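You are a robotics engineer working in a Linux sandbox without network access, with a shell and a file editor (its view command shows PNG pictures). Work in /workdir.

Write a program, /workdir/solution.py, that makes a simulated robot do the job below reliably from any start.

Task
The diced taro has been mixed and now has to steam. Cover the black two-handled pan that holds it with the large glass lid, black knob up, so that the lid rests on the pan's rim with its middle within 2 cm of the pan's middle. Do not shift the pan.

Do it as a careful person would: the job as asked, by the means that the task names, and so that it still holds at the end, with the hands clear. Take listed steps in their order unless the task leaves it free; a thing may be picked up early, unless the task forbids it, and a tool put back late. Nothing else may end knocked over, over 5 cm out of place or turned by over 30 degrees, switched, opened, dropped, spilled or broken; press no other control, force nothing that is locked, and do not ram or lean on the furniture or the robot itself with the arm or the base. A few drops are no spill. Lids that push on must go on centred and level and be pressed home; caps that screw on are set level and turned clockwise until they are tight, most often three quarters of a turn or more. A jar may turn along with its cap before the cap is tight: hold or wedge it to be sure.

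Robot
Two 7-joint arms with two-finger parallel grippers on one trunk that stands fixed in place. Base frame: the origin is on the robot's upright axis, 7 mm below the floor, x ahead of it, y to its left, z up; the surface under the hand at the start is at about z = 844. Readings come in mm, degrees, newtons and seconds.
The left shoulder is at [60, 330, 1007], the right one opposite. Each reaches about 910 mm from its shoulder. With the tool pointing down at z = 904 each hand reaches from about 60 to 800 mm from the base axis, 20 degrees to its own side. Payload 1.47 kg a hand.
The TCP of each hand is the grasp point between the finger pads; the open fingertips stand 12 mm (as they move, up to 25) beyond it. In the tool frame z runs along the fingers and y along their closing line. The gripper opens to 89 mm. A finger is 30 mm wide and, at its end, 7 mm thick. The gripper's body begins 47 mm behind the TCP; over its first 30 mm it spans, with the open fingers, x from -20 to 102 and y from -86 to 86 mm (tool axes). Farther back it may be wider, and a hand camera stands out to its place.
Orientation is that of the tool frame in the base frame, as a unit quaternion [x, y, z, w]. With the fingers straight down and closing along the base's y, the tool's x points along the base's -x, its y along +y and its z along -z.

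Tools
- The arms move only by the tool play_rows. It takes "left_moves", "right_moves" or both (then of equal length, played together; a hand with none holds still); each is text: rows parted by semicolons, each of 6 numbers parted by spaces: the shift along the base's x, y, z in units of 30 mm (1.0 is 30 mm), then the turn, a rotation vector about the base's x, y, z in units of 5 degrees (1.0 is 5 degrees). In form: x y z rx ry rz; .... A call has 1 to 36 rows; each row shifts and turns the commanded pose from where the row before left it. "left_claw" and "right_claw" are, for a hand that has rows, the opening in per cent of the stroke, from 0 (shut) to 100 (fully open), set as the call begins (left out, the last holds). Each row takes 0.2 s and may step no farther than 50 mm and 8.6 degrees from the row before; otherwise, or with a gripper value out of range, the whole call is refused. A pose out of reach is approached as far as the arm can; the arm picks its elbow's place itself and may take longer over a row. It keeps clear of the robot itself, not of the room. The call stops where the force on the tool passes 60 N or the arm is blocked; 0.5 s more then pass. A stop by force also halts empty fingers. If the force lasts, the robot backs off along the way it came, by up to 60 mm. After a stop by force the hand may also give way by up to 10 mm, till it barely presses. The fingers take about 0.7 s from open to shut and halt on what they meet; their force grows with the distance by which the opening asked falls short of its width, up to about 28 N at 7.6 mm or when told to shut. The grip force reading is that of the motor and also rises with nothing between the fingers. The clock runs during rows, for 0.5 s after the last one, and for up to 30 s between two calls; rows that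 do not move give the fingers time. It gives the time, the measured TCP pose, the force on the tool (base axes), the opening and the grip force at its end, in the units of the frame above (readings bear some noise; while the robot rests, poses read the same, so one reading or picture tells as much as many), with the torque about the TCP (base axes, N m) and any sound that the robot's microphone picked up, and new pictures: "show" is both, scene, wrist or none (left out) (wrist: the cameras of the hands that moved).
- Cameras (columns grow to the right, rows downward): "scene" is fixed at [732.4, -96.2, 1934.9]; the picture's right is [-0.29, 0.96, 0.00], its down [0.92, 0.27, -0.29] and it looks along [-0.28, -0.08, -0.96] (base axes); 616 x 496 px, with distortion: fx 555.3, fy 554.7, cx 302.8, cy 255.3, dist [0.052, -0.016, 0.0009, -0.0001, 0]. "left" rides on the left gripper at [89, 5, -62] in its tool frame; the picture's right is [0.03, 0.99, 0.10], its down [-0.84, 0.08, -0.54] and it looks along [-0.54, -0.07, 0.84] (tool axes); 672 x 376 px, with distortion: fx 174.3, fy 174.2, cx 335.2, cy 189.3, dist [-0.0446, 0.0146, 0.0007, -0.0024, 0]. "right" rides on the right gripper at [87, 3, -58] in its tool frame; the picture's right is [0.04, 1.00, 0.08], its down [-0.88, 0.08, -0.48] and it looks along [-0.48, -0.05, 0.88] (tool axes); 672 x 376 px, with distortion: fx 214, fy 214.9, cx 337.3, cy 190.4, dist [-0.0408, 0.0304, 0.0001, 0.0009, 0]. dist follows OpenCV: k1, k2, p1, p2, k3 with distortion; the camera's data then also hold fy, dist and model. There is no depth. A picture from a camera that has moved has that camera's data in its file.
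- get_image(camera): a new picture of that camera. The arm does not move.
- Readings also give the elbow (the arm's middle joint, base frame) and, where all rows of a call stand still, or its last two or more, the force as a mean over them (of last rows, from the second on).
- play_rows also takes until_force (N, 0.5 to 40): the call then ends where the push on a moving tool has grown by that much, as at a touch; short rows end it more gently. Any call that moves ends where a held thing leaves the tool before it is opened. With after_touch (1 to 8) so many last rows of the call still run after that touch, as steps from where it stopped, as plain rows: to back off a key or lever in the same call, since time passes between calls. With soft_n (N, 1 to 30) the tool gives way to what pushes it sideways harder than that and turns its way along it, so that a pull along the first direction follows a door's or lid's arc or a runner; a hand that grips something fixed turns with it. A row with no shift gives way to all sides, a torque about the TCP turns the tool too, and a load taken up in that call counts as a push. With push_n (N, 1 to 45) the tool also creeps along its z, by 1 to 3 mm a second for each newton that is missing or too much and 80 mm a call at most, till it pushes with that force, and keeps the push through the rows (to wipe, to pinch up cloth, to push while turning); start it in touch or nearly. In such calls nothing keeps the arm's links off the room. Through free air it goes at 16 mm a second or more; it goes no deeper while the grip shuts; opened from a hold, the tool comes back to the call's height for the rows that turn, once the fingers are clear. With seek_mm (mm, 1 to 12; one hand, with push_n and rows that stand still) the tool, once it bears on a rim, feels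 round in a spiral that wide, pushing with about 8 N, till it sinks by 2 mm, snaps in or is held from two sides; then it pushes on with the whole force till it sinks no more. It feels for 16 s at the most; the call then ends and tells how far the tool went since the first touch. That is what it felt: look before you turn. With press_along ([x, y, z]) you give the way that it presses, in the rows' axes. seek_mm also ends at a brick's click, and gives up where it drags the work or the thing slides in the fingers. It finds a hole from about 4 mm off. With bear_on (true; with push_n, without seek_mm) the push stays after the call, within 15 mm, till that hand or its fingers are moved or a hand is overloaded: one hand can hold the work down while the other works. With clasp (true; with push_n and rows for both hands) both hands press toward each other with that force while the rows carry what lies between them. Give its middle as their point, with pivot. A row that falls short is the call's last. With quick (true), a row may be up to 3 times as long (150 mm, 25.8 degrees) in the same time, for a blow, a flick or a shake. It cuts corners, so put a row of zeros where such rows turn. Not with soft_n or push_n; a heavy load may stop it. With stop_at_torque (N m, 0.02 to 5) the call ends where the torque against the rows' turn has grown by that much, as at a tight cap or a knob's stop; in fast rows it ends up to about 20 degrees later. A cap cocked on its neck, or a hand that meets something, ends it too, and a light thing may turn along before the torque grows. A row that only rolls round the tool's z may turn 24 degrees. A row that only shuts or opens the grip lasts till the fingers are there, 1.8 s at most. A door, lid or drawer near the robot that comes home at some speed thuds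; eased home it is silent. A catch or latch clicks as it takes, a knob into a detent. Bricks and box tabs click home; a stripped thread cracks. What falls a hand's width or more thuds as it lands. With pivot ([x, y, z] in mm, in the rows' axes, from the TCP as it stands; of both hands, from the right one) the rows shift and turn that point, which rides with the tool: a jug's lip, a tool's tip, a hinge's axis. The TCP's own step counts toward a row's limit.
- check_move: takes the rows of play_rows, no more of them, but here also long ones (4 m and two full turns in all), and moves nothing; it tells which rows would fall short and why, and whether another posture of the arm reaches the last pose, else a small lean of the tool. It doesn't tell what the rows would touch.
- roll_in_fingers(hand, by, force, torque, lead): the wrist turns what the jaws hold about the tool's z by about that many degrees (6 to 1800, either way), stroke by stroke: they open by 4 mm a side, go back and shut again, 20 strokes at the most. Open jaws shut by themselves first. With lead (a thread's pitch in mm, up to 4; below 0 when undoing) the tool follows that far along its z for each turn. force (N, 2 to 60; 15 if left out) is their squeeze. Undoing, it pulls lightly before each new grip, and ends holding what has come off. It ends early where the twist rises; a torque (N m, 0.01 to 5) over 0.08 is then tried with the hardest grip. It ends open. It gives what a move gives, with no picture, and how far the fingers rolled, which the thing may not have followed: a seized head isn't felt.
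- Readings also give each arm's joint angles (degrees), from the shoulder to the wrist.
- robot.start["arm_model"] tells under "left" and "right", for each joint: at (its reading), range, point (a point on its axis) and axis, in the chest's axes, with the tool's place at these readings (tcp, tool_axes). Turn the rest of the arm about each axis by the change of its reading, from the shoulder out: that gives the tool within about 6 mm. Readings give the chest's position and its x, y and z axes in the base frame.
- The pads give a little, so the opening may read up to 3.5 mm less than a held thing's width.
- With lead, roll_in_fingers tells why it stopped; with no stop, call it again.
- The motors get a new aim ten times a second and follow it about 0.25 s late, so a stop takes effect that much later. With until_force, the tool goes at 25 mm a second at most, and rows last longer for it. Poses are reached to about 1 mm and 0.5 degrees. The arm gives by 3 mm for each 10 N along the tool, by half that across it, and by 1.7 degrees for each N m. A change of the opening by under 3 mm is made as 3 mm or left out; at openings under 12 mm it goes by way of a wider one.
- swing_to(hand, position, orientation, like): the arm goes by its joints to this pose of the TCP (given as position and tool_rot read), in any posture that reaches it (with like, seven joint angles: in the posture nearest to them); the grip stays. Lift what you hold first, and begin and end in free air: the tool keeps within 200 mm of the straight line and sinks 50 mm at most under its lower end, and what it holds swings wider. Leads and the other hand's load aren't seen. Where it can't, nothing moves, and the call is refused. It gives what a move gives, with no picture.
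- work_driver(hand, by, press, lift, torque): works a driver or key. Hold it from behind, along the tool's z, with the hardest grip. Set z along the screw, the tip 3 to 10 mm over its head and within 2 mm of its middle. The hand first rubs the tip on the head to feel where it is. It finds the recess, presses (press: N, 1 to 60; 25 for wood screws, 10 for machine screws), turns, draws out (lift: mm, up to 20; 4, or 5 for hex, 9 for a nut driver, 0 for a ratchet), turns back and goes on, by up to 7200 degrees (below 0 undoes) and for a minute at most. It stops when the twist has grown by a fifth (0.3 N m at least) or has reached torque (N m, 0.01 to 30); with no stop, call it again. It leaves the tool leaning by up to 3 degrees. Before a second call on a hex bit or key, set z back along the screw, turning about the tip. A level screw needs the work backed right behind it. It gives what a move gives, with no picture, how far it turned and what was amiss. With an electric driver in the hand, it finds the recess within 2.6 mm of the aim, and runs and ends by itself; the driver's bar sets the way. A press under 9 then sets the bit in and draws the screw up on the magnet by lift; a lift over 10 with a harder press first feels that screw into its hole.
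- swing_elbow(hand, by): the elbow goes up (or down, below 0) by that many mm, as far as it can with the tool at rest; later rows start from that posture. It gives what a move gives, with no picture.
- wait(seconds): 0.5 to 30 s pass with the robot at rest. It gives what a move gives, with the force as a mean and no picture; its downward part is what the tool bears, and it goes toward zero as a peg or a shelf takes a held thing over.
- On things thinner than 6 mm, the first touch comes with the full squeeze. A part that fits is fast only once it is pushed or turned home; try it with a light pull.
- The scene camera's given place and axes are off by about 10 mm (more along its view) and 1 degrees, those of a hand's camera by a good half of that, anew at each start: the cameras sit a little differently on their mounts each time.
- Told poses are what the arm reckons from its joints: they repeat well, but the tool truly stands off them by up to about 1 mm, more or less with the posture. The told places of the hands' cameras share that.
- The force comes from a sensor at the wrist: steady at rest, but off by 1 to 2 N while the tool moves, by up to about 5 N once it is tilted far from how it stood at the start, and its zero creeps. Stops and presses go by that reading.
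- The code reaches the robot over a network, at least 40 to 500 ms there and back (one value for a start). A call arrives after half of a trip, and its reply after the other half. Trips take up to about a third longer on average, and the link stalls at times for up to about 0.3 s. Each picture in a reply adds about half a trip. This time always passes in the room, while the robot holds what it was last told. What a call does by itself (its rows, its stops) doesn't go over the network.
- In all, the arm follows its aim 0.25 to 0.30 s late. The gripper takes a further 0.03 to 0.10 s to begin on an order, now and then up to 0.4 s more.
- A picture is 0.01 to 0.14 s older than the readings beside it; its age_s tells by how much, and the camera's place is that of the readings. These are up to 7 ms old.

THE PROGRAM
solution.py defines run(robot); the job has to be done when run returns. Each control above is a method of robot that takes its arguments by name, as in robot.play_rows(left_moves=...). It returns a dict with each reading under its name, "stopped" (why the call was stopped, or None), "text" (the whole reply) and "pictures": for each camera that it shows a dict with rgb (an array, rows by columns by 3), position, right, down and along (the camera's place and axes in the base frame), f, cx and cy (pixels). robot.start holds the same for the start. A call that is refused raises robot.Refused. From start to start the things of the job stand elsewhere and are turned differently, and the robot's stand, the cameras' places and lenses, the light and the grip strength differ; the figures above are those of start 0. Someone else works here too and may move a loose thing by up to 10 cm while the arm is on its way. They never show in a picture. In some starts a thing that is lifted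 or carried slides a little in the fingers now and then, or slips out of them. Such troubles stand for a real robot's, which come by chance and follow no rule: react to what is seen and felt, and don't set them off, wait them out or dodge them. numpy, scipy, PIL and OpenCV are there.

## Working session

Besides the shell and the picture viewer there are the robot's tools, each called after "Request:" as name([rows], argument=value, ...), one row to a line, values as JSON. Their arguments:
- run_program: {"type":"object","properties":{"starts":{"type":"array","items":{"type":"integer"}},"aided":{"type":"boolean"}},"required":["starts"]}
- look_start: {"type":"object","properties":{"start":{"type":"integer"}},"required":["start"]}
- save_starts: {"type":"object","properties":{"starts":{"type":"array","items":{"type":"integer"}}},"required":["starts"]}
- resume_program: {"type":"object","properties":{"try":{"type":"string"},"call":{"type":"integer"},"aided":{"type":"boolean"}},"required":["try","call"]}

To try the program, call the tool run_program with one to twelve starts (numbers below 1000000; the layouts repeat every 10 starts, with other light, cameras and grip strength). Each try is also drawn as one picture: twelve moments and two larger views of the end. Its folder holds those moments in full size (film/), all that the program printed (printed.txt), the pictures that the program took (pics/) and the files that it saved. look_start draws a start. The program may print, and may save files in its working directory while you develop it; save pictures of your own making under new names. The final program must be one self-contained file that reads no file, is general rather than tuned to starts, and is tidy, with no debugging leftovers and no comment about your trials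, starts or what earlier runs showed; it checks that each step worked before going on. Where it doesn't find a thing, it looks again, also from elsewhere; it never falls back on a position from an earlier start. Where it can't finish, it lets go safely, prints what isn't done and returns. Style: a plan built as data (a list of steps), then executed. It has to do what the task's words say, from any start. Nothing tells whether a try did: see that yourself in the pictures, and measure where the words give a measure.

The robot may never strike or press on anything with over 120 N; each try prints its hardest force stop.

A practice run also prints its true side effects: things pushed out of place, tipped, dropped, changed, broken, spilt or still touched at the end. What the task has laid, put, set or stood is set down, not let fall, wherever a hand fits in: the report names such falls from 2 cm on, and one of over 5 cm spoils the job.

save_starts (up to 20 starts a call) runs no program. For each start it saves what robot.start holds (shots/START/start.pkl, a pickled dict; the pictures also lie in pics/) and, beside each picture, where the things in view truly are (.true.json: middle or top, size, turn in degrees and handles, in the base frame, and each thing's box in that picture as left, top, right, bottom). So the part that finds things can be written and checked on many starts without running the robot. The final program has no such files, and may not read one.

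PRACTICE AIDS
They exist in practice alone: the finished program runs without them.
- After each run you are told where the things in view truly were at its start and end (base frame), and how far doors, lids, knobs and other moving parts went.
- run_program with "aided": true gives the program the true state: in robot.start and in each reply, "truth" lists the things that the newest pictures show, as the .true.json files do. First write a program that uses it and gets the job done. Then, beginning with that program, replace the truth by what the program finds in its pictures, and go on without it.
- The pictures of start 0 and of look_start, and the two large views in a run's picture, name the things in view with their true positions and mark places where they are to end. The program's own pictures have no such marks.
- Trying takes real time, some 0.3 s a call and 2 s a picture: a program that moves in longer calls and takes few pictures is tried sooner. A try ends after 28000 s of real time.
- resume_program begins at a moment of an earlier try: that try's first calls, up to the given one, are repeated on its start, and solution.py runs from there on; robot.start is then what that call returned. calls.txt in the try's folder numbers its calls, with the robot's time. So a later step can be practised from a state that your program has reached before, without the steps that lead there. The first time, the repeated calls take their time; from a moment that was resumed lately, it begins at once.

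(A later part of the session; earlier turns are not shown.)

Request:
run_program(starts=[30,31,32,33,34,35,36,37,38,39])

```text
start 30: the program ran to its end; ended at 153 s after 48 calls; force stops 0; side effects: none; picture: runs/009_start30/film.png
truly, at the start (base frame, mm): glass pan lid middle [336.0, -26.0, 877.0], turned -78.0 degrees; rim of the kadai top [729.0, -227.0, 947.0], turned -172.0 degrees; front right burner knob middle [484.0, -375.0, 860.0], turned to 0.0 degrees (shut 0.0, open 180.0); back right burner knob middle [489.0, -293.0, 860.0], turned to 0.0 degrees (shut 0.0, open 180.0); middle burner knob middle [493.0, -212.0, 860.0], turned to 0.0 degrees (shut 0.0, open 180.0); front left burner knob middle [501.0, -49.0, 860.0], turned to 0.0 degrees (shut 0.0, open 180.0); back left burner knob middle [497.0, -131.0, 860.0], turned to 0.0 degrees (shut 0.0, open 180.0); large burner cap middle [640.0, 36.0, 856.0], turned -93.0 degrees; medium burner cap middle [613.0, -475.0, 856.0], turned -93.0 degrees
truly, at the end (base frame, mm): glass pan lid middle [730.0, -228.0, 979.0], turned -172.0 degrees; trivet middle [357.0, 415.0, 853.0], turned -72.0 degrees; dish cloth middle [427.0, 675.0, 857.0], its own corners [[405.0, 703.0, 845.0], [361.0, 638.0, 858.0], [396.0, 577.0, 847.0], [505.0, 679.0, 845.0]], 37% lying open; front right burner knob middle [484.0, -375.0, 860.0], turned to 0.0 degrees (shut 0.0, open 180.0); wooden spatula middle [556.0, -730.0, 853.0], turned -2.0 degrees
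truly, parts that move: front right burner knob turns from 0 (shut) to 180 (open) degrees: 0 at the start, 0 to 0 on the way, 0 at the end; back right burner knob turns from 0 (shut) to 180 (open) degrees: 0 at the start, 0 to 0 on the way, 0 at the end; middle burner knob turns from 0 (shut) to 180 (open) degrees: 0 at the start, 0 to 0 on the way, 0 at the end; front left burner knob turns from 0 (shut) to 180 (open) degrees: 0 at the start, 0 to 0 on the way, 0 at the end; back left burner knob turns from 0 (shut) to 180 (open) degrees: 0 at the start, 0 to 0 on the way, 0 at the end; glass hob cover turns from 0 (shut) to 93 (open) degrees: 87.1 at the start, 87.1 to 87.1 on the way, 87.1 at the end
Setback in 'lift the lid': the arm stopped in row 5 (right hand): the held thing left the tool; the commanded pose is now the measured one.
Setback in 'take the lid's weight': the lid has slid in the fingers.
The lid rests on the rim, 2 mm from the pan's middle.

start 31: the program ran to its end; ended at 76 s after 21 calls; force stops 0; side effects: none; picture: runs/009_start31/film.png
truly, at the start (base frame, mm): glass pan lid middle [366.0, 54.0, 840.0], turned -100.0 degrees; rim of the kadai top [729.0, -179.0, 908.0], turned 163.0 degrees; back right burner knob middle [499.0, -226.0, 824.0], turned to 0.0 degrees (shut 0.0, open 180.0); front right burner knob middle [493.0, -305.0, 824.0], turned to 0.0 degrees (shut 0.0, open 180.0); middle burner knob middle [505.0, -147.0, 824.0], turned to 0.0 degrees (shut 0.0, open 180.0); front left burner knob middle [516.0, 11.0, 824.0], turned to 0.0 degrees (shut 0.0, open 180.0); back left burner knob middle [510.0, -68.0, 824.0], turned to 0.0 degrees (shut 0.0, open 180.0); medium burner cap middle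 [617.0, -404.0, 820.0], turned -94.0 degrees; black kadai pan middle [729.0, -179.0, 884.0], turned 163.0 degrees; large burner cap middle [654.0, 93.0, 820.0], turned -93.0 degrees; trivet middle [441.0, 412.0, 817.0], turned -126.0 degrees; middle pan support middle [747.0, -164.0, 826.0], turned -94.0 degrees; right pan support middle [729.0, -416.0, 826.0], turned -94.0 degrees
truly, at the end (base frame, mm): glass pan lid middle [728.0, -178.0, 940.0], turned -168.0 degrees; trivet middle [441.0, 412.0, 817.0], turned -126.0 degrees; dish cloth middle [457.0, 716.0, 821.0], its own corners [[436.0, 744.0, 810.0], [392.0, 682.0, 822.0], [425.0, 622.0, 811.0], [533.0, 719.0, 810.0]], 37% lying open; wooden spatula middle [569.0, -625.0, 817.0], turned -10.0 degrees; steel cup of turmeric middle [532.0, -737.0, 826.0], turned -94.0 degrees
truly, parts that move: back right burner knob turns from 0 (shut) to 180 (open) degrees: 0 at the start, 0 to 0 on the way, 0 at the end; front right burner knob turns from 0 (shut) to 180 (open) degrees: 0 at the start, 0 to 0 on the way, 0 at the end; middle burner knob turns from 0 (shut) to 180 (open) degrees: 0 at the start, 0 to 0 on the way, 0 at the end; front left burner knob turns from 0 (shut) to 180 (open) degrees: 0 at the start, 0 to 0 on the way, 0 at the end; back left burner knob turns from 0 (shut) to 180 (open) degrees: 0 at the start, 0 to 0 on the way, 0 at the end; glass hob cover turns from 0 (shut) to 93 (open) degrees: 87.2 at the start, 87.2 to 87.2 on the way, 87.2 at the end
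The lid rests on the rim, 0 mm from the pan's middle.

start 32: the program ran to its end; ended at 77 s after 21 calls; force stops 0; side effects: none; picture: runs/009_start32/film.png
truly, at the start (base frame, mm): glass pan lid middle [352.0, 143.0, 875.0], turned 97.0 degrees; rim of the kadai top [756.0, -130.0, 945.0], turned -92.0 degrees; back right burner knob middle [516.0, -199.0, 858.0], turned to 0.0 degrees (shut 0.0, open 180.0); middle burner knob middle [520.0, -118.0, 858.0], turned to 0.0 degrees (shut 0.0, open 180.0); front right burner knob middle [511.0, -280.0, 858.0], turned to 0.0 degrees (shut 0.0, open 180.0); front left burner knob middle [530.0, 45.0, 858.0], turned to 0.0 degrees (shut 0.0, open 180.0); back left burner knob middle [525.0, -37.0, 858.0], turned to 0.0 degrees (shut 0.0, open 180.0); trivet middle [441.0, 453.0, 852.0], turned -33.0 degrees
truly, at the end (base frame, mm): glass pan lid middle [755.0, -129.0, 977.0], turned 14.0 degrees; trivet middle [441.0, 453.0, 852.0], turned -33.0 degrees; dish cloth middle [460.0, 767.0, 856.0], its own corners [[438.0, 796.0, 844.0], [394.0, 732.0, 857.0], [428.0, 670.0, 845.0], [538.0, 771.0, 844.0]], 37% lying open; wooden spatula middle [566.0, -604.0, 851.0], turned -8.0 degrees; steel cup of turmeric middle [556.0, -723.0, 861.0], turned -93.0 degrees
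truly, parts that move: back right burner knob turns from 0 (shut) to 180 (open) degrees: 0 at the start, 0 to 0 on the way, 0 at the end; middle burner knob turns from 0 (shut) to 180 (open) degrees: 0 at the start, 0 to 0 on the way, 0 at the end; front right burner knob turns from 0 (shut) to 180 (open) degrees: 0 at the start, 0 to 0 on the way, 0 at the end; front left burner knob turns from 0 (shut) to 180 (open) degrees: 0 at the start, 0 to 0 on the way, 0 at the end; back left burner knob turns from 0 (shut) to 180 (open) degrees: 0 at the start, 0 to 0 on the way, 0 at the end; glass hob cover turns from 0 (shut) to 93 (open) degrees: 90.8 at the start, 90.8 to 90.8 on the way, 90.8 at the end
The lid rests on the rim, 1 mm from the pan's middle.

start 33: the program ran to its end; ended at 77 s after 21 calls; force stops 0; side effects: none; picture: runs/009_start33/film.png
truly, at the start (base frame, mm): glass pan lid middle [306.0, -9.0, 850.0], turned -6.0 degrees; rim of the kadai top [710.0, -62.0, 920.0], turned 17.0 degrees; back right burner knob middle [490.0, -149.0, 833.0], turned to 0.0 degrees (shut 0.0, open 180.0); front right burner knob middle [497.0, -229.0, 833.0], turned to 0.0 degrees (shut 0.0, open 180.0); middle burner knob middle [483.0, -68.0, 833.0], turned to 0.0 degrees (shut 0.0, open 180.0); front left burner knob middle [469.0, 92.0, 833.0], turned to 0.0 degrees (shut 0.0, open 180.0); back left burner knob middle [476.0, 12.0, 833.0], turned to 0.0 degrees (shut 0.0, open 180.0); large burner cap middle [594.0, 195.0, 830.0], turned -85.0 degrees; medium burner cap middle [636.0, -309.0, 830.0], turned -85.0 degrees; black kadai pan middle [710.0, -62.0, 894.0], turned 17.0 degrees
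truly, at the end (base frame, mm): glass pan lid middle [711.0, -62.0, 952.0], turned 23.0 degrees; trivet middle [292.0, 487.0, 827.0], turned -43.0 degrees; dish cloth middle [298.0, 791.0, 831.0], its own corners [[273.0, 816.0, 819.0], [239.0, 747.0, 832.0], [281.0, 691.0, 821.0], [374.0, 806.0, 819.0]], 37% lying open; steel serving bowl middle [508.0, 799.0, 855.0], turned -85.0 degrees; steel cup of turmeric middle [603.0, -657.0, 836.0], turned -85.0 degrees
truly, parts that move: back right burner knob turns from 0 (shut) to 180 (open) degrees: 0 at the start, 0 to 0 on the way, 0 at the end; front right burner knob turns from 0 (shut) to 180 (open) degrees: 0 at the start, 0 to 0 on the way, 0 at the end; middle burner knob turns from 0 (shut) to 180 (open) degrees: 0 at the start, 0 to 0 on the way, 0 at the end; front left burner knob turns from 0 (shut) to 180 (open) degrees: 0 at the start, 0 to 0 on the way, 0 at the end; back left burner knob turns from 0 (shut) to 180 (open) degrees: 0 at the start, 0 to 0 on the way, 0 at the end; glass hob cover turns from 0 (shut) to 93 (open) degrees: 89.3 at the start, 89.3 to 89.3 on the way, 89.3 at the end
The lid rests on the rim, 1 mm from the pan's middle.

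start 34: the program ran to its end; ended at 82 s after 21 calls; force stops 0; side effects: none; picture: runs/009_start34/film.png
truly, at the start (base frame, mm): glass pan lid middle [351.0, -63.0, 861.0], turned -90.0 degrees; rim of the kadai top [760.0, -217.0, 930.0], turned 10.0 degrees; front right burner knob middle [512.0, -337.0, 844.0], turned to 0.0 degrees (shut 0.0, open 180.0); back right burner knob middle [519.0, -257.0, 844.0], turned to 0.0 degrees (shut 0.0, open 180.0); middle burner knob middle [525.0, -178.0, 844.0], turned to 0.0 degrees (shut 0.0, open 180.0); front left burner knob middle [539.0, -18.0, 844.0], turned to 0.0 degrees (shut 0.0, open 180.0); medium burner cap middle [635.0, -439.0, 841.0], turned -95.0 degrees; back left burner knob middle [532.0, -98.0, 844.0], turned to 0.0 degrees (shut 0.0, open 180.0)
truly, at the end (base frame, mm): glass pan lid middle [759.0, -217.0, 962.0], turned -171.0 degrees; trivet middle [405.0, 415.0, 838.0], turned -120.0 degrees; dish cloth middle [489.0, 696.0, 842.0], its own corners [[469.0, 725.0, 830.0], [424.0, 662.0, 843.0], [456.0, 601.0, 831.0], [566.0, 698.0, 830.0]], 37% lying open
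truly, parts that move: front right burner knob turns from 0 (shut) to 180 (open) degrees: 0 at the start, 0 to 0 on the way, 0 at the end; back right burner knob turns from 0 (shut) to 180 (open) degrees: 0 at the start, 0 to 0 on the way, 0 at the end; middle burner knob turns from 0 (shut) to 180 (open) degrees: 0 at the start, 0 to 0 on the way, 0 at the end; front left burner knob turns from 0 (shut) to 180 (open) degrees: 0 at the start, 0 to 0 on the way, 0 at the end; back left burner knob turns from 0 (shut) to 180 (open) degrees: 0 at the start, 0 to 0 on the way, 0 at the end; glass hob cover turns from 0 (shut) to 93 (open) degrees: 93 at the start, 93 to 93 on the way, 93 at the end; oven door turns from 0 (shut) to 88 (open) degrees: -0 at the start, -0 to -0 on the way, -0 at the end
The lid rests on the rim, 2 mm from the pan's middle.

start 35: the program ran to its end; ended at 71 s after 21 calls; force stops 0; side effects: none; picture: runs/009_start35/film.png
truly, at the start (base frame, mm): glass pan lid middle [367.0, 3.0, 833.0], turned 59.0 degrees; rim of the kadai top [737.0, -129.0, 901.0], turned -31.0 degrees; front left burner knob middle [516.0, 22.0, 817.0], turned to 0.0 degrees (shut 0.0, open 180.0); back right burner knob middle [521.0, -214.0, 817.0], turned to 0.0 degrees (shut 0.0, open 180.0); middle burner knob middle [520.0, -135.0, 817.0], turned to 0.0 degrees (shut 0.0, open 180.0); back left burner knob middle [518.0, -56.0, 817.0], turned to 0.0 degrees (shut 0.0, open 180.0); front right burner knob middle [523.0, -292.0, 817.0], turned to 0.0 degrees (shut 0.0, open 180.0); large burner cap middle [643.0, 120.0, 813.0], turned -88.0 degrees; trivet middle [365.0, 401.0, 810.0], turned -118.0 degrees
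truly, at the end (base frame, mm): glass pan lid middle [737.0, -129.0, 932.0], turned 15.0 degrees; trivet middle [365.0, 401.0, 810.0], turned -118.0 degrees; dish cloth middle [391.0, 714.0, 814.0], its own corners [[368.0, 740.0, 803.0], [330.0, 674.0, 815.0], [368.0, 618.0, 804.0], [466.0, 724.0, 803.0]], 37% lying open; steel serving bowl middle [596.0, 709.0, 838.0], turned -89.0 degrees
truly, parts that move: front left burner knob turns from 0 (shut) to 180 (open) degrees: 0 at the start, 0 to 0 on the way, 0 at the end; back right burner knob turns from 0 (shut) to 180 (open) degrees: 0 at the start, 0 to 0 on the way, 0 at the end; middle burner knob turns from 0 (shut) to 180 (open) degrees: 0 at the start, 0 to 0 on the way, 0 at the end; back left burner knob turns from 0 (shut) to 180 (open) degrees: 0 at the start, 0 to 0 on the way, 0 at the end; front right burner knob turns from 0 (shut) to 180 (open) degrees: 0 at the start, 0 to 0 on the way, 0 at the end; glass hob cover turns from 0 (shut) to 93 (open) degrees: 86.6 at the start, 86.6 to 86.6 on the way, 86.6 at the end
The lid rests on the rim, 1 mm from the pan's middle.

start 36: the program ran to its end; ended at 112 s after 34 calls; force stops 0; side effects: none; picture: runs/009_start36/film.png
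truly, at the start (base frame, mm): glass pan lid middle [372.0, 92.0, 883.0], turned -22.0 degrees; rim of the kadai top [773.0, -160.0, 954.0], turned -91.0 degrees; front left burner knob middle [552.0, 28.0, 866.0], turned to 0.0 degrees (shut 0.0, open 180.0); back left burner knob middle [544.0, -55.0, 866.0], turned to 0.0 degrees (shut 0.0, open 180.0); back right burner knob middle [528.0, -219.0, 866.0], turned to 0.0 degrees (shut 0.0, open 180.0); middle burner knob middle [536.0, -137.0, 866.0], turned to 0.0 degrees (shut 0.0, open 180.0); front right burner knob middle [520.0, -301.0, 866.0], turned to 0.0 degrees (shut 0.0, open 180.0); large burner cap middle [696.0, 108.0, 862.0], turned -96.0 degrees
truly, at the end (base frame, mm): glass pan lid middle [774.0, -159.0, 987.0], turned 13.0 degrees; trivet middle [502.0, 518.0, 859.0], turned -106.0 degrees; dish cloth middle [508.0, 763.0, 863.0], its own corners [[488.0, 793.0, 851.0], [441.0, 730.0, 864.0], [473.0, 666.0, 852.0], [588.0, 764.0, 851.0]], 37% lying open
truly, parts that move: front left burner knob turns from 0 (shut) to 180 (open) degrees: 0 at the start, 0 to 0 on the way, 0 at the end; back left burner knob turns from 0 (shut) to 180 (open) degrees: 0 at the start, 0 to 0 on the way, 0 at the end; back right burner knob turns from 0 (shut) to 180 (open) degrees: 0 at the start, 0 to 0 on the way, 0 at the end; middle burner knob turns from 0 (shut) to 180 (open) degrees: 0 at the start, 0 to 0 on the way, 0 at the end; front right burner knob turns from 0 (shut) to 180 (open) degrees: 0 at the start, 0 to 0 on the way, 0 at the end; glass hob cover turns from 0 (shut) to 93 (open) degrees: 86.9 at the start, 86.9 to 86.9 on the way, 86.9 at the end
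Setback in 'lift the lid': the arm stopped in row 5 (right hand): the held thing left the tool; the commanded pose is now the measured one.
The lid rests on the rim, 1 mm from the pan's middle.

start 37: the program ran to its end; ended at 77 s after 21 calls; force stops 0; side effects: none; picture: runs/009_start37/film.png
truly, at the start (base frame, mm): glass pan lid middle [335.0, -11.0, 867.0], turned 157.0 degrees; rim of the kadai top [737.0, -77.0, 937.0], turned -140.0 degrees; front left burner knob middle [486.0, 83.0, 850.0], turned to 0.0 degrees (shut 0.0, open 180.0); back left burner knob middle [491.0, 2.0, 850.0], turned to 0.0 degrees (shut 0.0, open 180.0); back right burner knob middle [499.0, -161.0, 850.0], turned to 0.0 degrees (shut 0.0, open 180.0); middle burner knob middle [495.0, -80.0, 850.0], turned to 0.0 degrees (shut 0.0, open 180.0); front right burner knob middle [503.0, -243.0, 850.0], turned to 0.0 degrees (shut 0.0, open 180.0); large burner cap middle [610.0, 183.0, 846.0], turned -87.0 degrees
truly, at the end (base frame, mm): glass pan lid middle [737.0, -76.0, 969.0], turned -158.0 degrees; trivet middle [347.0, 483.0, 843.0], turned -33.0 degrees; dish cloth middle [337.0, 797.0, 847.0], its own corners [[312.0, 823.0, 835.0], [275.0, 754.0, 848.0], [316.0, 696.0, 837.0], [414.0, 809.0, 835.0]], 37% lying open
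truly, parts that move: front left burner knob turns from 0 (shut) to 180 (open) degrees: 0 at the start, 0 to 0 on the way, 0 at the end; back left burner knob turns from 0 (shut) to 180 (open) degrees: 0 at the start, 0 to 0 on the way, 0 at the end; back right burner knob turns from 0 (shut) to 180 (open) degrees: 0 at the start, 0 to 0 on the way, 0 at the end; middle burner knob turns from 0 (shut) to 180 (open) degrees: 0 at the start, 0 to 0 on the way, 0 at the end; front right burner knob turns from 0 (shut) to 180 (open) degrees: 0 at the start, 0 to 0 on the way, 0 at the end; glass hob cover turns from 0 (shut) to 93 (open) degrees: 87.3 at the start, 87.3 to 87.3 on the way, 87.3 at the end
The lid rests on the rim, 0 mm from the pan's middle.

start 38: the program ran to its end; ended at 83 s after 21 calls; force stops 0; side effects: none; picture: runs/009_start38/film.png
truly, at the start (base frame, mm): glass pan lid middle [332.0, 50.0, 856.0], turned 69.0 degrees; rim of the kadai top [715.0, -163.0, 925.0], turned 153.0 degrees; back right burner knob middle [490.0, -227.0, 839.0], turned to 0.0 degrees (shut 0.0, open 180.0); front right burner knob middle [487.0, -307.0, 839.0], turned to 0.0 degrees (shut 0.0, open 180.0); middle burner knob middle [493.0, -146.0, 839.0], turned to 0.0 degrees (shut 0.0, open 180.0); back left burner knob middle [496.0, -66.0, 839.0], turned to 0.0 degrees (shut 0.0, open 180.0); front left burner knob middle [499.0, 15.0, 839.0], turned to 0.0 degrees (shut 0.0, open 180.0); medium burner cap middle [616.0, -404.0, 836.0], turned -92.0 degrees; black kadai pan middle [715.0, -163.0, 900.0], turned 153.0 degrees; large burner cap middle [634.0, 102.0, 836.0], turned -92.0 degrees; trivet middle [344.0, 398.0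, 833.0], turned -127.0 degrees; middle pan support middle [740.0, -155.0, 842.0], turned -92.0 degrees
truly, at the end (base frame, mm): glass pan lid middle [715.0, -163.0, 957.0], turned 17.0 degrees; trivet middle [344.0, 398.0, 833.0], turned -127.0 degrees; dish cloth middle [413.0, 730.0, 837.0], its own corners [[391.0, 757.0, 825.0], [349.0, 693.0, 837.0], [384.0, 633.0, 826.0], [490.0, 735.0, 825.0]], 37% lying open; steel cup of turmeric middle [541.0, -745.0, 841.0], turned -92.0 degrees; front right burner knob middle [487.0, -307.0, 839.0], turned to 0.0 degrees (shut 0.0, open 180.0); steel serving bowl middle [622.0, 712.0, 861.0], turned -92.0 degrees; wooden spatula middle [625.0, -636.0, 832.0], turned -2.0 degrees
truly, parts that move: back right burner knob turns from 0 (shut) to 180 (open) degrees: 0 at the start, 0 to 0 on the way, 0 at the end; front right burner knob turns from 0 (shut) to 180 (open) degrees: 0 at the start, 0 to 0 on the way, 0 at the end; middle burner knob turns from 0 (shut) to 180 (open) degrees: 0 at the start, 0 to 0 on the way, 0 at the end; back left burner knob turns from 0 (shut) to 180 (open) degrees: 0 at the start, 0 to 0 on the way, 0 at the end; front left burner knob turns from 0 (shut) to 180 (open) degrees: 0 at the start, 0 to 0 on the way, 0 at the end; glass hob cover turns from 0 (shut) to 93 (open) degrees: 90.2 at the start, 90.2 to 90.2 on the way, 90.2 at the end
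The lid rests on the rim, 1 mm from the pan's middle.

start 39: the program ran to its end; ended at 81 s after 21 calls; force stops 0; side effects: none; picture: runs/009_start39/film.png
truly, at the start (base frame, mm): glass pan lid middle [366.0, -46.0, 856.0], turned -7.0 degrees; rim of the kadai top [763.0, -104.0, 924.0], turned 24.0 degrees; front left burner knob middle [512.0, 50.0, 839.0], turned to 0.0 degrees (shut 0.0, open 180.0); back left burner knob middle [520.0, -29.0, 839.0], turned to 0.0 degrees (shut 0.0, open 180.0); trivet middle [348.0, 310.0, 833.0], turned -109.0 degrees; middle burner knob middle [528.0, -108.0, 839.0], turned to 0.0 degrees (shut 0.0, open 180.0); large burner cap middle [633.0, 153.0, 836.0], turned -84.0 degrees; back right burner knob middle [536.0, -187.0, 839.0], turned to 0.0 degrees (shut 0.0, open 180.0); front right burner knob middle [544.0, -266.0, 839.0], turned to 0.0 degrees (shut 0.0, open 180.0)
truly, at the end (base frame, mm): glass pan lid middle [762.0, -104.0, 956.0], turned 20.0 degrees; rim of the kadai top [763.0, -104.0, 924.0], turned 24.0 degrees; dish cloth middle [331.0, 736.0, 837.0], its own corners [[306.0, 761.0, 825.0], [273.0, 692.0, 837.0], [316.0, 638.0, 827.0], [405.0, 752.0, 825.0]], 37% lying open; trivet middle [348.0, 310.0, 833.0], turned -109.0 degrees; steel serving bowl middle [538.0, 748.0, 860.0], turned -84.0 degrees
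truly, parts that move: front left burner knob turns from 0 (shut) to 180 (open) degrees: 0 at the start, 0 to 0 on the way, 0 at the end; back left burner knob turns from 0 (shut) to 180 (open) degrees: 0 at the start, 0 to 0 on the way, 0 at the end; middle burner knob turns from 0 (shut) to 180 (open) degrees: 0 at the start, 0 to 0 on the way, 0 at the end; back right burner knob turns from 0 (shut) to 180 (open) degrees: 0 at the start, 0 to 0 on the way, 0 at the end; front right burner knob turns from 0 (shut) to 180 (open) degrees: 0 at the start, 0 to 0 on the way, 0 at the end; glass hob cover turns from 0 (shut) to 93 (open) degrees: 93 at the start, 93 to 93 on the way, 93 at the end; oven door turns from 0 (shut) to 88 (open) degrees: -0 at the start, -0 to -0 on the way, -0 at the end
The lid rests on the rim, 2 mm from the pan's middle.
```

```bash
cd /workdir && wc main.py && sed -n 1,420p main.py
```

```text
  966  5133 44854 main.py
"""Cover the black two-handled pan with the large glass lid.

Lengths are in mm, angles in degrees and forces in newtons, in the base frame.
Places within a plane are complex numbers, x + iy. The job itself is PLAN, at the end.
"""
from collections import Counter, namedtuple
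from dataclasses import dataclass, field, replace

import cv2
import numpy as np
from scipy import fft, ndimage
from scipy.optimize import least_squares
from scipy.spatial.transform import Rotation, Slerp

UP = np.array([0.0, 0.0, 1.0])

# Rough figures that guide the search; places, heights and radii are then measured.
RADIUS = {"lid": 126.0, "pan": 120.0}
HEIGHT = {"lid": 840.0, "pan": 935.0}
PAN_HEIGHT = 100.0
WORK_MIDDLE, WORK_REACH = (550.0, 0.0), 560.0

# The lid's shape, in lid radii; heights count from its widest edge.
KNOB_LENGTH, KNOB_WIDTH, KNOB_RISE, UNDERSIDE = 0.515, 0.305, 0.44, 0.025

HOVER = 58.0          # the TCP over the knob for the last look before the grip
CLEARANCE = 52.0      # the carried lid over the pan's rim, enough to pass the handles
TOUCH_FORCE = 3.0
LEAST_WEIGHT = 2.0    # a hand that bears less than this hasn't taken the lid up
MOST_SLIDE = 6.0      # a lid that has slid farther in the fingers is gripped anew
SEAT_TOLERANCE = 11.0
CLEAR_KNOB = 0.5      # the share of its outline that shows beyond doubt that a knob is there
LEAST_COVER = 0.25    # the share of the lid's edge that has to be seen
TRACE_POINTS = 180    # round a ring
TRIES = 5             # for each step

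# Places to look at a ring from: back toward the shoulder, aside, above, and the hand's turn.
PAN_VIEWS = ((155, 70, 290, 65), (155, -70, 290, -65), (10, 0, 220, 0))
LID_VIEWS = (((40, -120, 310, 0), (0, 0, 240, 0)),
             ((90, 90, 310, 20), (20, -30, 230, -20)),
             ((130, 0, 330, -70), (10, 20, 240, 10)))
SEAT_VIEWS = (((0, -60, 235, 0), (0, 35, 225, 0)),
              ((25, 50, 260, 15), (25, -50, 260, -15)))


class Setback(Exception):
    """A step didn't work; `resume_at` may name the step to go on from."""

    def __init__(self, reason, resume_at=None):
        super().__init__(reason)
        self.resume_at = resume_at


def require(condition, reason, resume_at=None):
    if not condition:
        raise Setback(reason, resume_at)


# ---------------------------------------------------------------- geometry

def turn_by(vector):
    return Rotation.from_rotvec(vector, degrees=True)


def level_direction(heading):
    return turn_by(heading * UP).apply([1.0, 0.0, 0.0])


def level_distance(a, b):
    return float(np.linalg.norm((a - b)[:2]))


def nearest_angle(angle, to, period):
    return to + (angle - to + period / 2) % period - period / 2


def leaning(heading, lean):
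    """The tool pointing down and by `lean` toward `heading`, with its camera on that side."""
    return Rotation.from_euler("xyz", [180.0, -lean, heading], degrees=True)


def tip_toward(normal):
    """The turns about x and y that bring the upright to this unit vector."""
    axis = np.cross(UP, normal)[:2]
    return np.degrees(np.arctan2(np.hypot(*axis), normal[2])) * axis / max(np.hypot(*axis), 1e-9)


def circle(count):
    return np.exp(2j * np.pi * np.arange(count) / count)


def knob_outline(radius, heading):
    along, across = (np.sign(part) * np.abs(part) ** 0.8
                     for part in (circle(128).real, circle(128).imag))
    oval = radius / 2 * (KNOB_LENGTH * along + 1j * KNOB_WIDTH * across)
    return oval * np.exp(1j * np.radians(heading))


def grid(*ranges):
    return np.stack(np.meshgrid(*ranges), -1).reshape(-1, len(ranges))


@dataclass
class Ring:
    """A circle in space: the outer edge of the lid or the inner edge of the pan's rim."""
    kind: str
    centre: np.ndarray
    radius: float
    tip: np.ndarray = field(default_factory=lambda: np.zeros(2))   # turns about x and y

    @property
    def rotation(self):
        return turn_by([*self.tip, 0.0])

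    @property
    def normal(self):
        return self.rotation.apply(UP)

    @property
    def tilt(self):
        return float(np.linalg.norm(self.tip))

    @property
    def knob(self):
        return self.centre + KNOB_RISE * self.radius * self.normal

    def hung(self, knob, way):
        """This lid with its knob at another place and its axis along another way."""
        normal = way / np.linalg.norm(way)
        return replace(self, centre=knob - KNOB_RISE * self.radius * normal, tip=tip_toward(normal))

    def points(self, places):
        axes = self.rotation.as_matrix()[:, :2]
        return self.centre + np.stack([np.real(places), np.imag(places)], -1) @ axes.T

    def hits(self, origin, ways):
        """The places where rays meet the ring's plane."""
        axes = self.rotation.as_matrix()
        start, ways = (origin - self.centre) @ axes, ways @ axes
        return complex(*start[:2]) - (ways[..., 0] + 1j * ways[..., 1]) * start[2] / ways[..., 2]


# ---------------------------------------------------------------- seeing

class View:
    """A picture and its camera; `mount` corrects the camera's told place and axes."""

    def __init__(self, picture, mount=None):
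        self.picture = picture
        self.mount = np.zeros(6) if mount is None else mount
        self.grey = np.log(np.asarray(picture["rgb"], np.float32) + 12.0).mean(axis=2)

    def pose(self, mount=None):
        mount = self.mount if mount is None else mount
        axes = np.array([self.picture[key] for key in ("right", "down", "along")], float)
        origin = np.asarray(self.picture["position"], float) + mount[:3] @ axes
        return origin, turn_by(mount[3:]).as_matrix() @ axes

    def pixel_size(self, point):
        return np.linalg.norm(point - self.pose()[0]) / self.picture["f"]

    def rays(self, points):
        origin, axes = self.pose()
        return (points - origin) @ axes.T

    def apart(self, point, other):
        """How far the line of sight to one point passes from another."""
        ray, target = self.rays(np.array([point, other]))
        return np.linalg.norm(np.cross(ray, target)) / np.linalg.norm(ray)

    def sample(self, points):
        """Log brightness at a grid of points in space, and which of them the picture holds."""
        camera = self.picture
        rays = self.rays(points)
        x, y = np.moveaxis(rays[..., :2] / np.maximum(rays[..., 2:], 1.0), -1, 0)
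        k1, k2, p1, p2, k3 = camera.get("dist", np.zeros(5))
        r2 = x * x + y * y
        gain = 1 + r2 * (k1 + r2 * (k2 + r2 * k3))
        unfolded = (1 + r2 * (3 * k1 + r2 * (5 * k2 + r2 * 7 * k3)) > 0.1) & (r2 < 7)
        u = camera["cx"] + camera["f"] * (x * gain + 2 * p1 * x * y + p2 * (r2 + 2 * x * x))
        v = camera["cy"] + camera.get("fy", camera["f"]) * (
            y * gain + p1 * (r2 + 2 * y * y) + 2 * p2 * x * y)
        height, width = self.grey.shape
        seen = unfolded & (u >= 1) & (u <= width - 2) & (v >= 1) & (v <= height - 2)
        values = cv2.remap(self.grey, np.clip(u, 0, width - 1).astype(np.float32),
                           np.clip(v, 0, height - 1).astype(np.float32), cv2.INTER_LINEAR)
        return values, seen

    def unwrap(self, ring, radii, count):
        """The picture round a ring, as radii by `count` directions."""
        return self.sample(ring.points(np.outer(radii, circle(count))))


class EdgeMap:
    """A view's edges laid onto a plane, each as a number with twice the angle of its normal."""

    def __init__(self, view, plane, extent, finest, faint):
        self.origin, self.plane = view.pose()[0], plane
        self.cell = max(finest, 0.8 * view.pixel_size(plane.centre))
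        self.size = fft.next_fast_len(int(2 * extent / self.cell) + 8)
        line = (np.arange(self.size) - self.size // 2) * self.cell
        self.places = np.add.outer(line, 1j * line)
        plan, seen = view.sample(plane.points(self.places))
        slope = (ndimage.gaussian_filter(plan, 0.9, order=(1, 0))
                 + 1j * ndimage.gaussian_filter(plan, 0.9, order=(0, 1)))
        edges = slope ** 2 / (np.abs(slope) ** 2 + faint ** 2) * ndimage.minimum_filter(seen, 5)
        self.edges = ndimage.gaussian_filter(edges, 0.6)
        self.spectrum = fft.fft2(self.edges)

    def cells(self, places):
        return tuple(np.clip(np.rint(part / self.cell) + self.size // 2, 0, self.size - 1)
                     .astype(int) for part in (places.real, places.imag))

    @staticmethod
    def weights(outline):
        tangents = np.roll(outline, -1) - np.roll(outline, 1)
        return -np.exp(-2j * np.angle(tangents)) / len(outline)

    def matches(self, outlines, reach):
        """Where closed outlines fit best within `reach`: (votes, outline's index, middle)."""
        votes = []
        for outline in outlines:
            kernel = np.zeros_like(self.edges)
            np.add.at(kernel, self.cells(-outline), self.weights(outline))
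            votes.append(fft.ifft2(self.spectrum * fft.fft2(fft.ifftshift(kernel))).real)
        best, which = np.max(votes, axis=0) * (np.abs(self.places) <= reach), np.argmax(votes, 0)
        peaks = zip(*np.nonzero((best == ndimage.maximum_filter(best, 9)) & (best > 0.2)))
        return [(float(best[peak]), which[peak], self.plane.points(self.places[peak]))
                for peak in sorted(peaks, key=lambda peak: -best[peak])[:10]]

    def support(self, outline, points, blur):
        """The votes for an outline that is posed in space, one pose in each row of `points`."""
        edges = ndimage.gaussian_filter(self.edges, blur / self.cell)
        places = self.plane.hits(self.origin, points - self.origin)
        return (edges[self.cells(places)] * self.weights(outline)).real.sum(axis=-1)


@dataclass
class Trace:
    """The rays to a ring's edge in one view, in the camera's axes."""
    view: View
    rays: np.ndarray

    def misses(self, ring, mount=None):
        origin, axes = self.view.pose(mount)
        return RADIUS[ring.kind] * (np.abs(ring.hits(origin, self.rays @ axes)) / ring.radius - 1)

    def cover(self, ring):
        """The share of the ring along which the edge was seen."""
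        return np.sum(np.abs(self.misses(ring)) < 2.0) / TRACE_POINTS


Fit = namedtuple("Fit", "ring error mount")
Knob = namedtuple("Knob", "votes middle heading")
Sighting = namedtuple("Sighting", "rating ring trace knob")


def pan_likeness(view, ring):
    """From 0 to 1: pale, lumpy taro in the middle of a black wall."""
    middle, seen_middle = view.unwrap(ring, ring.radius * np.linspace(0.2, 0.55, 10), 40)
    wall, seen_wall = view.unwrap(ring, ring.radius * np.linspace(0.78, 0.9, 4), 60)
    if min(seen_middle.mean(), seen_wall.mean()) < 0.4:
        return 0.0
    contrast = np.percentile(middle[seen_middle], 70) - np.percentile(wall[seen_wall], 60)
    lumps = np.abs(ndimage.convolve1d(middle, [-0.5, 1.0, -0.5], axis=1, mode="wrap"))
    return float(np.clip(min(contrast / 0.45, np.median(lumps[seen_middle]) / 0.07), 0, 1))


def lid_likeness(view, ring):
    """From 0.6 to 1: a steel band that is brighter than what lies on both its sides."""
    grey, seen = view.unwrap(ring, ring.radius * np.linspace(0.85, 1.12, 28), 90)
    sides = np.maximum(np.median(grey[:6], axis=0), np.median(grey[-6:], axis=0))
    rise = (grey[9:20].max(axis=0) - sides)[seen.all(axis=0)]
    return float(np.clip(0.6 + 2 * np.median(rise), 0.6, 1)) if len(rise) > 20 else 0.6


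def circles_near(view, guess, reach, spread, finest=2.0):
    """Places where a ring like the guess fits the edges, as (votes, ring), the best first.

    They lie within `reach` of the guess and seem larger or smaller by up to a share `spread`.
    """
    edges = EdgeMap(view, guess, reach + guess.radius * (1 + spread), finest, faint=0.04)
    radii = np.arange(guess.radius * (1 - spread), guess.radius * (1 + spread), edges.cell)
    found = []
    for votes, index, middle in edges.matches(np.outer(radii, circle(480)), reach):
        centre = edges.origin + (middle - edges.origin) * guess.radius / radii[index]
        found.append((votes, replace(guess, centre=centre)))
    return found


def rings_near(view, guess, reach, finest=2.0):
    """Rings within `reach` of a rough guess, rated by their looks as well, the best first."""
    likeness = pan_likeness if guess.kind == "pan" else lid_likeness
    rated = [(votes * likeness(view, ring), ring)
             for votes, ring in circles_near(view, guess, reach, 0.25, finest)]
    return sorted(rated, key=lambda item: -item[0])


def rims_near(view, pan, least_votes):
    """Circles that have just the size of the measured rim, the clearest first."""
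    return [ring for votes, ring in circles_near(view, pan, 150.0, 0.04) if votes > least_votes]


def edge_strength(view, ring, radii, count):
    """How much each unwrapped point is like the ring's edge: a broad and a sharp measure."""
    grey, seen = view.unwrap(ring, radii, 3 * count)
    step = radii[1] - radii[0]
    blur = max(0.5, 0.55 * view.pixel_size(ring.centre)) / step
    fall = -blur * ndimage.gaussian_filter(grey, (blur, 1.7), order=(1, 0),
                                           mode=("nearest", "wrap"))
    fall = (fall * ndimage.minimum_filter(seen, 7))[:, ::3]
    if ring.kind == "pan":
        return np.tanh(-fall / 0.15), -fall
    # The lid's band shows as several parallel edges, and the outermost is wanted.
    strength = np.maximum(fall, -0.6 * fall)
    lines = np.tanh(np.abs(ndimage.uniform_filter1d(fall, 3, axis=1, mode="wrap")) / 0.04)
    band = np.roll(ndimage.uniform_filter1d(lines, 19, axis=0), 9, axis=0)
    beyond = np.roll(ndimage.uniform_filter1d(lines, 9, axis=0), -int(3 * blur) - 4, axis=0)
    return 0.5 * np.tanh(strength / 0.05) + 0.2 * np.tanh(fall / 0.05) + band - beyond, strength


def trace_edge(view, ring, slack=14.0):
    """Follow the edge of a ring that is known within `slack`; None if too little of it shows."""
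    step, count = 0.5, TRACE_POINTS
    ways, columns = circle(count), np.arange(count)
    for play in (slack, 2.0):
        offsets = np.arange(-3 * play - 12, 3 * play + 12, step)
        score, strength = edge_strength(view, ring, ring.radius + offsets, count)
        shifts = grid(*3 * [np.linspace(-play, play, max(9, int(2 * play) + 1))])
        curves = shifts @ [ways.real, ways.imag, np.ones(count)]
        curves = np.rint((curves - offsets[0]) / step).astype(int)
        best = np.argmax(score[curves, columns].sum(axis=1))
        unwrapped, (dx, dy, grow) = ring, shifts[best]
        ring = replace(ring, centre=ring.points(dx + 1j * dy), radius=ring.radius + grow)
    peak = np.argmax(strength[curves[best] + np.arange(-4, 5)[:, None], columns], axis=0) - 4
    rows = curves[best] + peak
    inner, top, outer = (strength[rows + side, columns] for side in (-1, 0, 1))
    good = (np.abs(peak) < 4) & (top > 0.025)
    if good.mean() < 0.33:
        return None
    between = 0.5 * (outer - inner) / np.maximum(2 * top - inner - outer, 1e-6)
    radii = unwrapped.radius + offsets[rows] + step * between
    return Trace(view, view.rays(unwrapped.points((radii * ways)[good])))


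def fit_ring(traces, guess, height=40.0, size=6.0, tip=0.01, calibrate=False):
    """The ring that fits the traces, its worst error and, with `calibrate`, the camera's mount.

    `height`, `size` and `tip` say how far the guess may be off.
    """
    doubt = np.array([200.0, 200.0, height, size, tip, tip]
                     + ([4.0, 4.0, 5.0, 0.6, 0.6, 0.6] if calibrate else []))

    def unpack(values):
        change = values * doubt
        ring = Ring(guess.kind, guess.centre + change[:3], guess.radius + change[3],
                    guess.tip + change[4:6])
        return ring, change[6:] if calibrate else None

    def residuals(values):
        misses = np.concatenate([trace.misses(*unpack(values)) for trace in traces])
        return np.r_[0.25 * misses / (1 + misses ** 2) ** 0.25, values]

    ring, mount = unpack(least_squares(residuals, np.zeros(len(doubt)), x_scale="jac").x)
    error = max(np.percentile(np.abs(trace.misses(ring, mount)), 70) for trace in traces)
    return Fit(ring, float(error), mount)


def spot(views, kind):
    """The rough place of the pan or the lid, sought over the whole workplace; None if unseen."""
    guess = Ring(kind, np.array([*WORK_MIDDLE, HEIGHT[kind]]), RADIUS[kind])
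    sightings = []
    for view in views:
        for rating, ring in rings_near(view, guess, WORK_REACH):
            if rating > 0.48 and (kind == "pan" or pan_likeness(view, ring) < 0.7):
                nearness = np.linalg.norm(view.rays(ring.centre)) ** -2
                sightings.append((ring.centre, rating, nearness))
                break
    if not sightings:
        return None
    groups = [[other for other in sightings if level_distance(other[0], place) < 80]
              for place, _, _ in sightings]
    places, _, weights = zip(*max(groups, key=lambda group: sum(seen[1] for seen in group)))
    centre = np.average(places, axis=0, weights=weights)
    centre[2] = np.clip(centre[2], HEIGHT[kind] - 70.0, HEIGHT[kind] + 70.0)
    return replace(guess, centre=centre)


def find_pan(view, guess):
    """The trace of the pan's rim near a guess; None if the view doesn't show it."""
    rated = rings_near(view, guess, 150.0)
    return trace_edge(view, rated[0][1], 8.0) if rated and rated[0][0] > 0.25 else None


def find_knob(view, lid):
    """The oval knob over a lid's ring, with the heading of its long axis; None if unseen."""
    edges = EdgeMap(view, replace(lid, centre=lid.knob), 66.0, finest=0.8, faint=0.015)
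    shapes = grid(lid.radius * np.array([0.94, 1.0, 1.06]), np.arange(0.0, 180.0, 3.0))
    outlines = [knob_outline(*shape) for shape in shapes]
    for votes, index, middle in edges.matches(outlines, reach=26.0)[:2]:
        inside = np.outer(np.linspace(0.4, 0.8, 8), outlines[index])
        top, seen = view.sample(replace(lid, centre=middle).points(inside))
        fine, broad = (ndimage.gaussian_filter(top, (1.5, blur), mode=("nearest", "wrap"))
                       for blur in (1.5, 6.0))
        smooth = np.median(np.abs(fine - broad)) < 0.022
        if votes > (0.3 if smooth else 0.55) and seen.mean() > 0.7:
            return Knob(votes, middle, float(shapes[index, 1]))
    return None


def can_lie_so(lid, pan):
    """Whether a lid's lowest point is between the counter and the top of the pan."""
    lowest = lid.centre[2] - lid.radius * np.sin(np.radians(lid.tilt))
    return -PAN_HEIGHT - 40.0 < lowest - pan.centre[2] < 40.0


def lid_candidates(view, guess, pan, reach):
    """Rings that may be the lid: first those that lie as the guess does, then tilted ones."""
    tilted = [tip for tip in grid(*2 * [np.arange(-36.0, 37.0, 9.0)]) if np.hypot(*tip) < 42.0]
    for tips, finest, count in (([guess.tip], 2.0, 3), (tilted, 3.5, 8)):
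```

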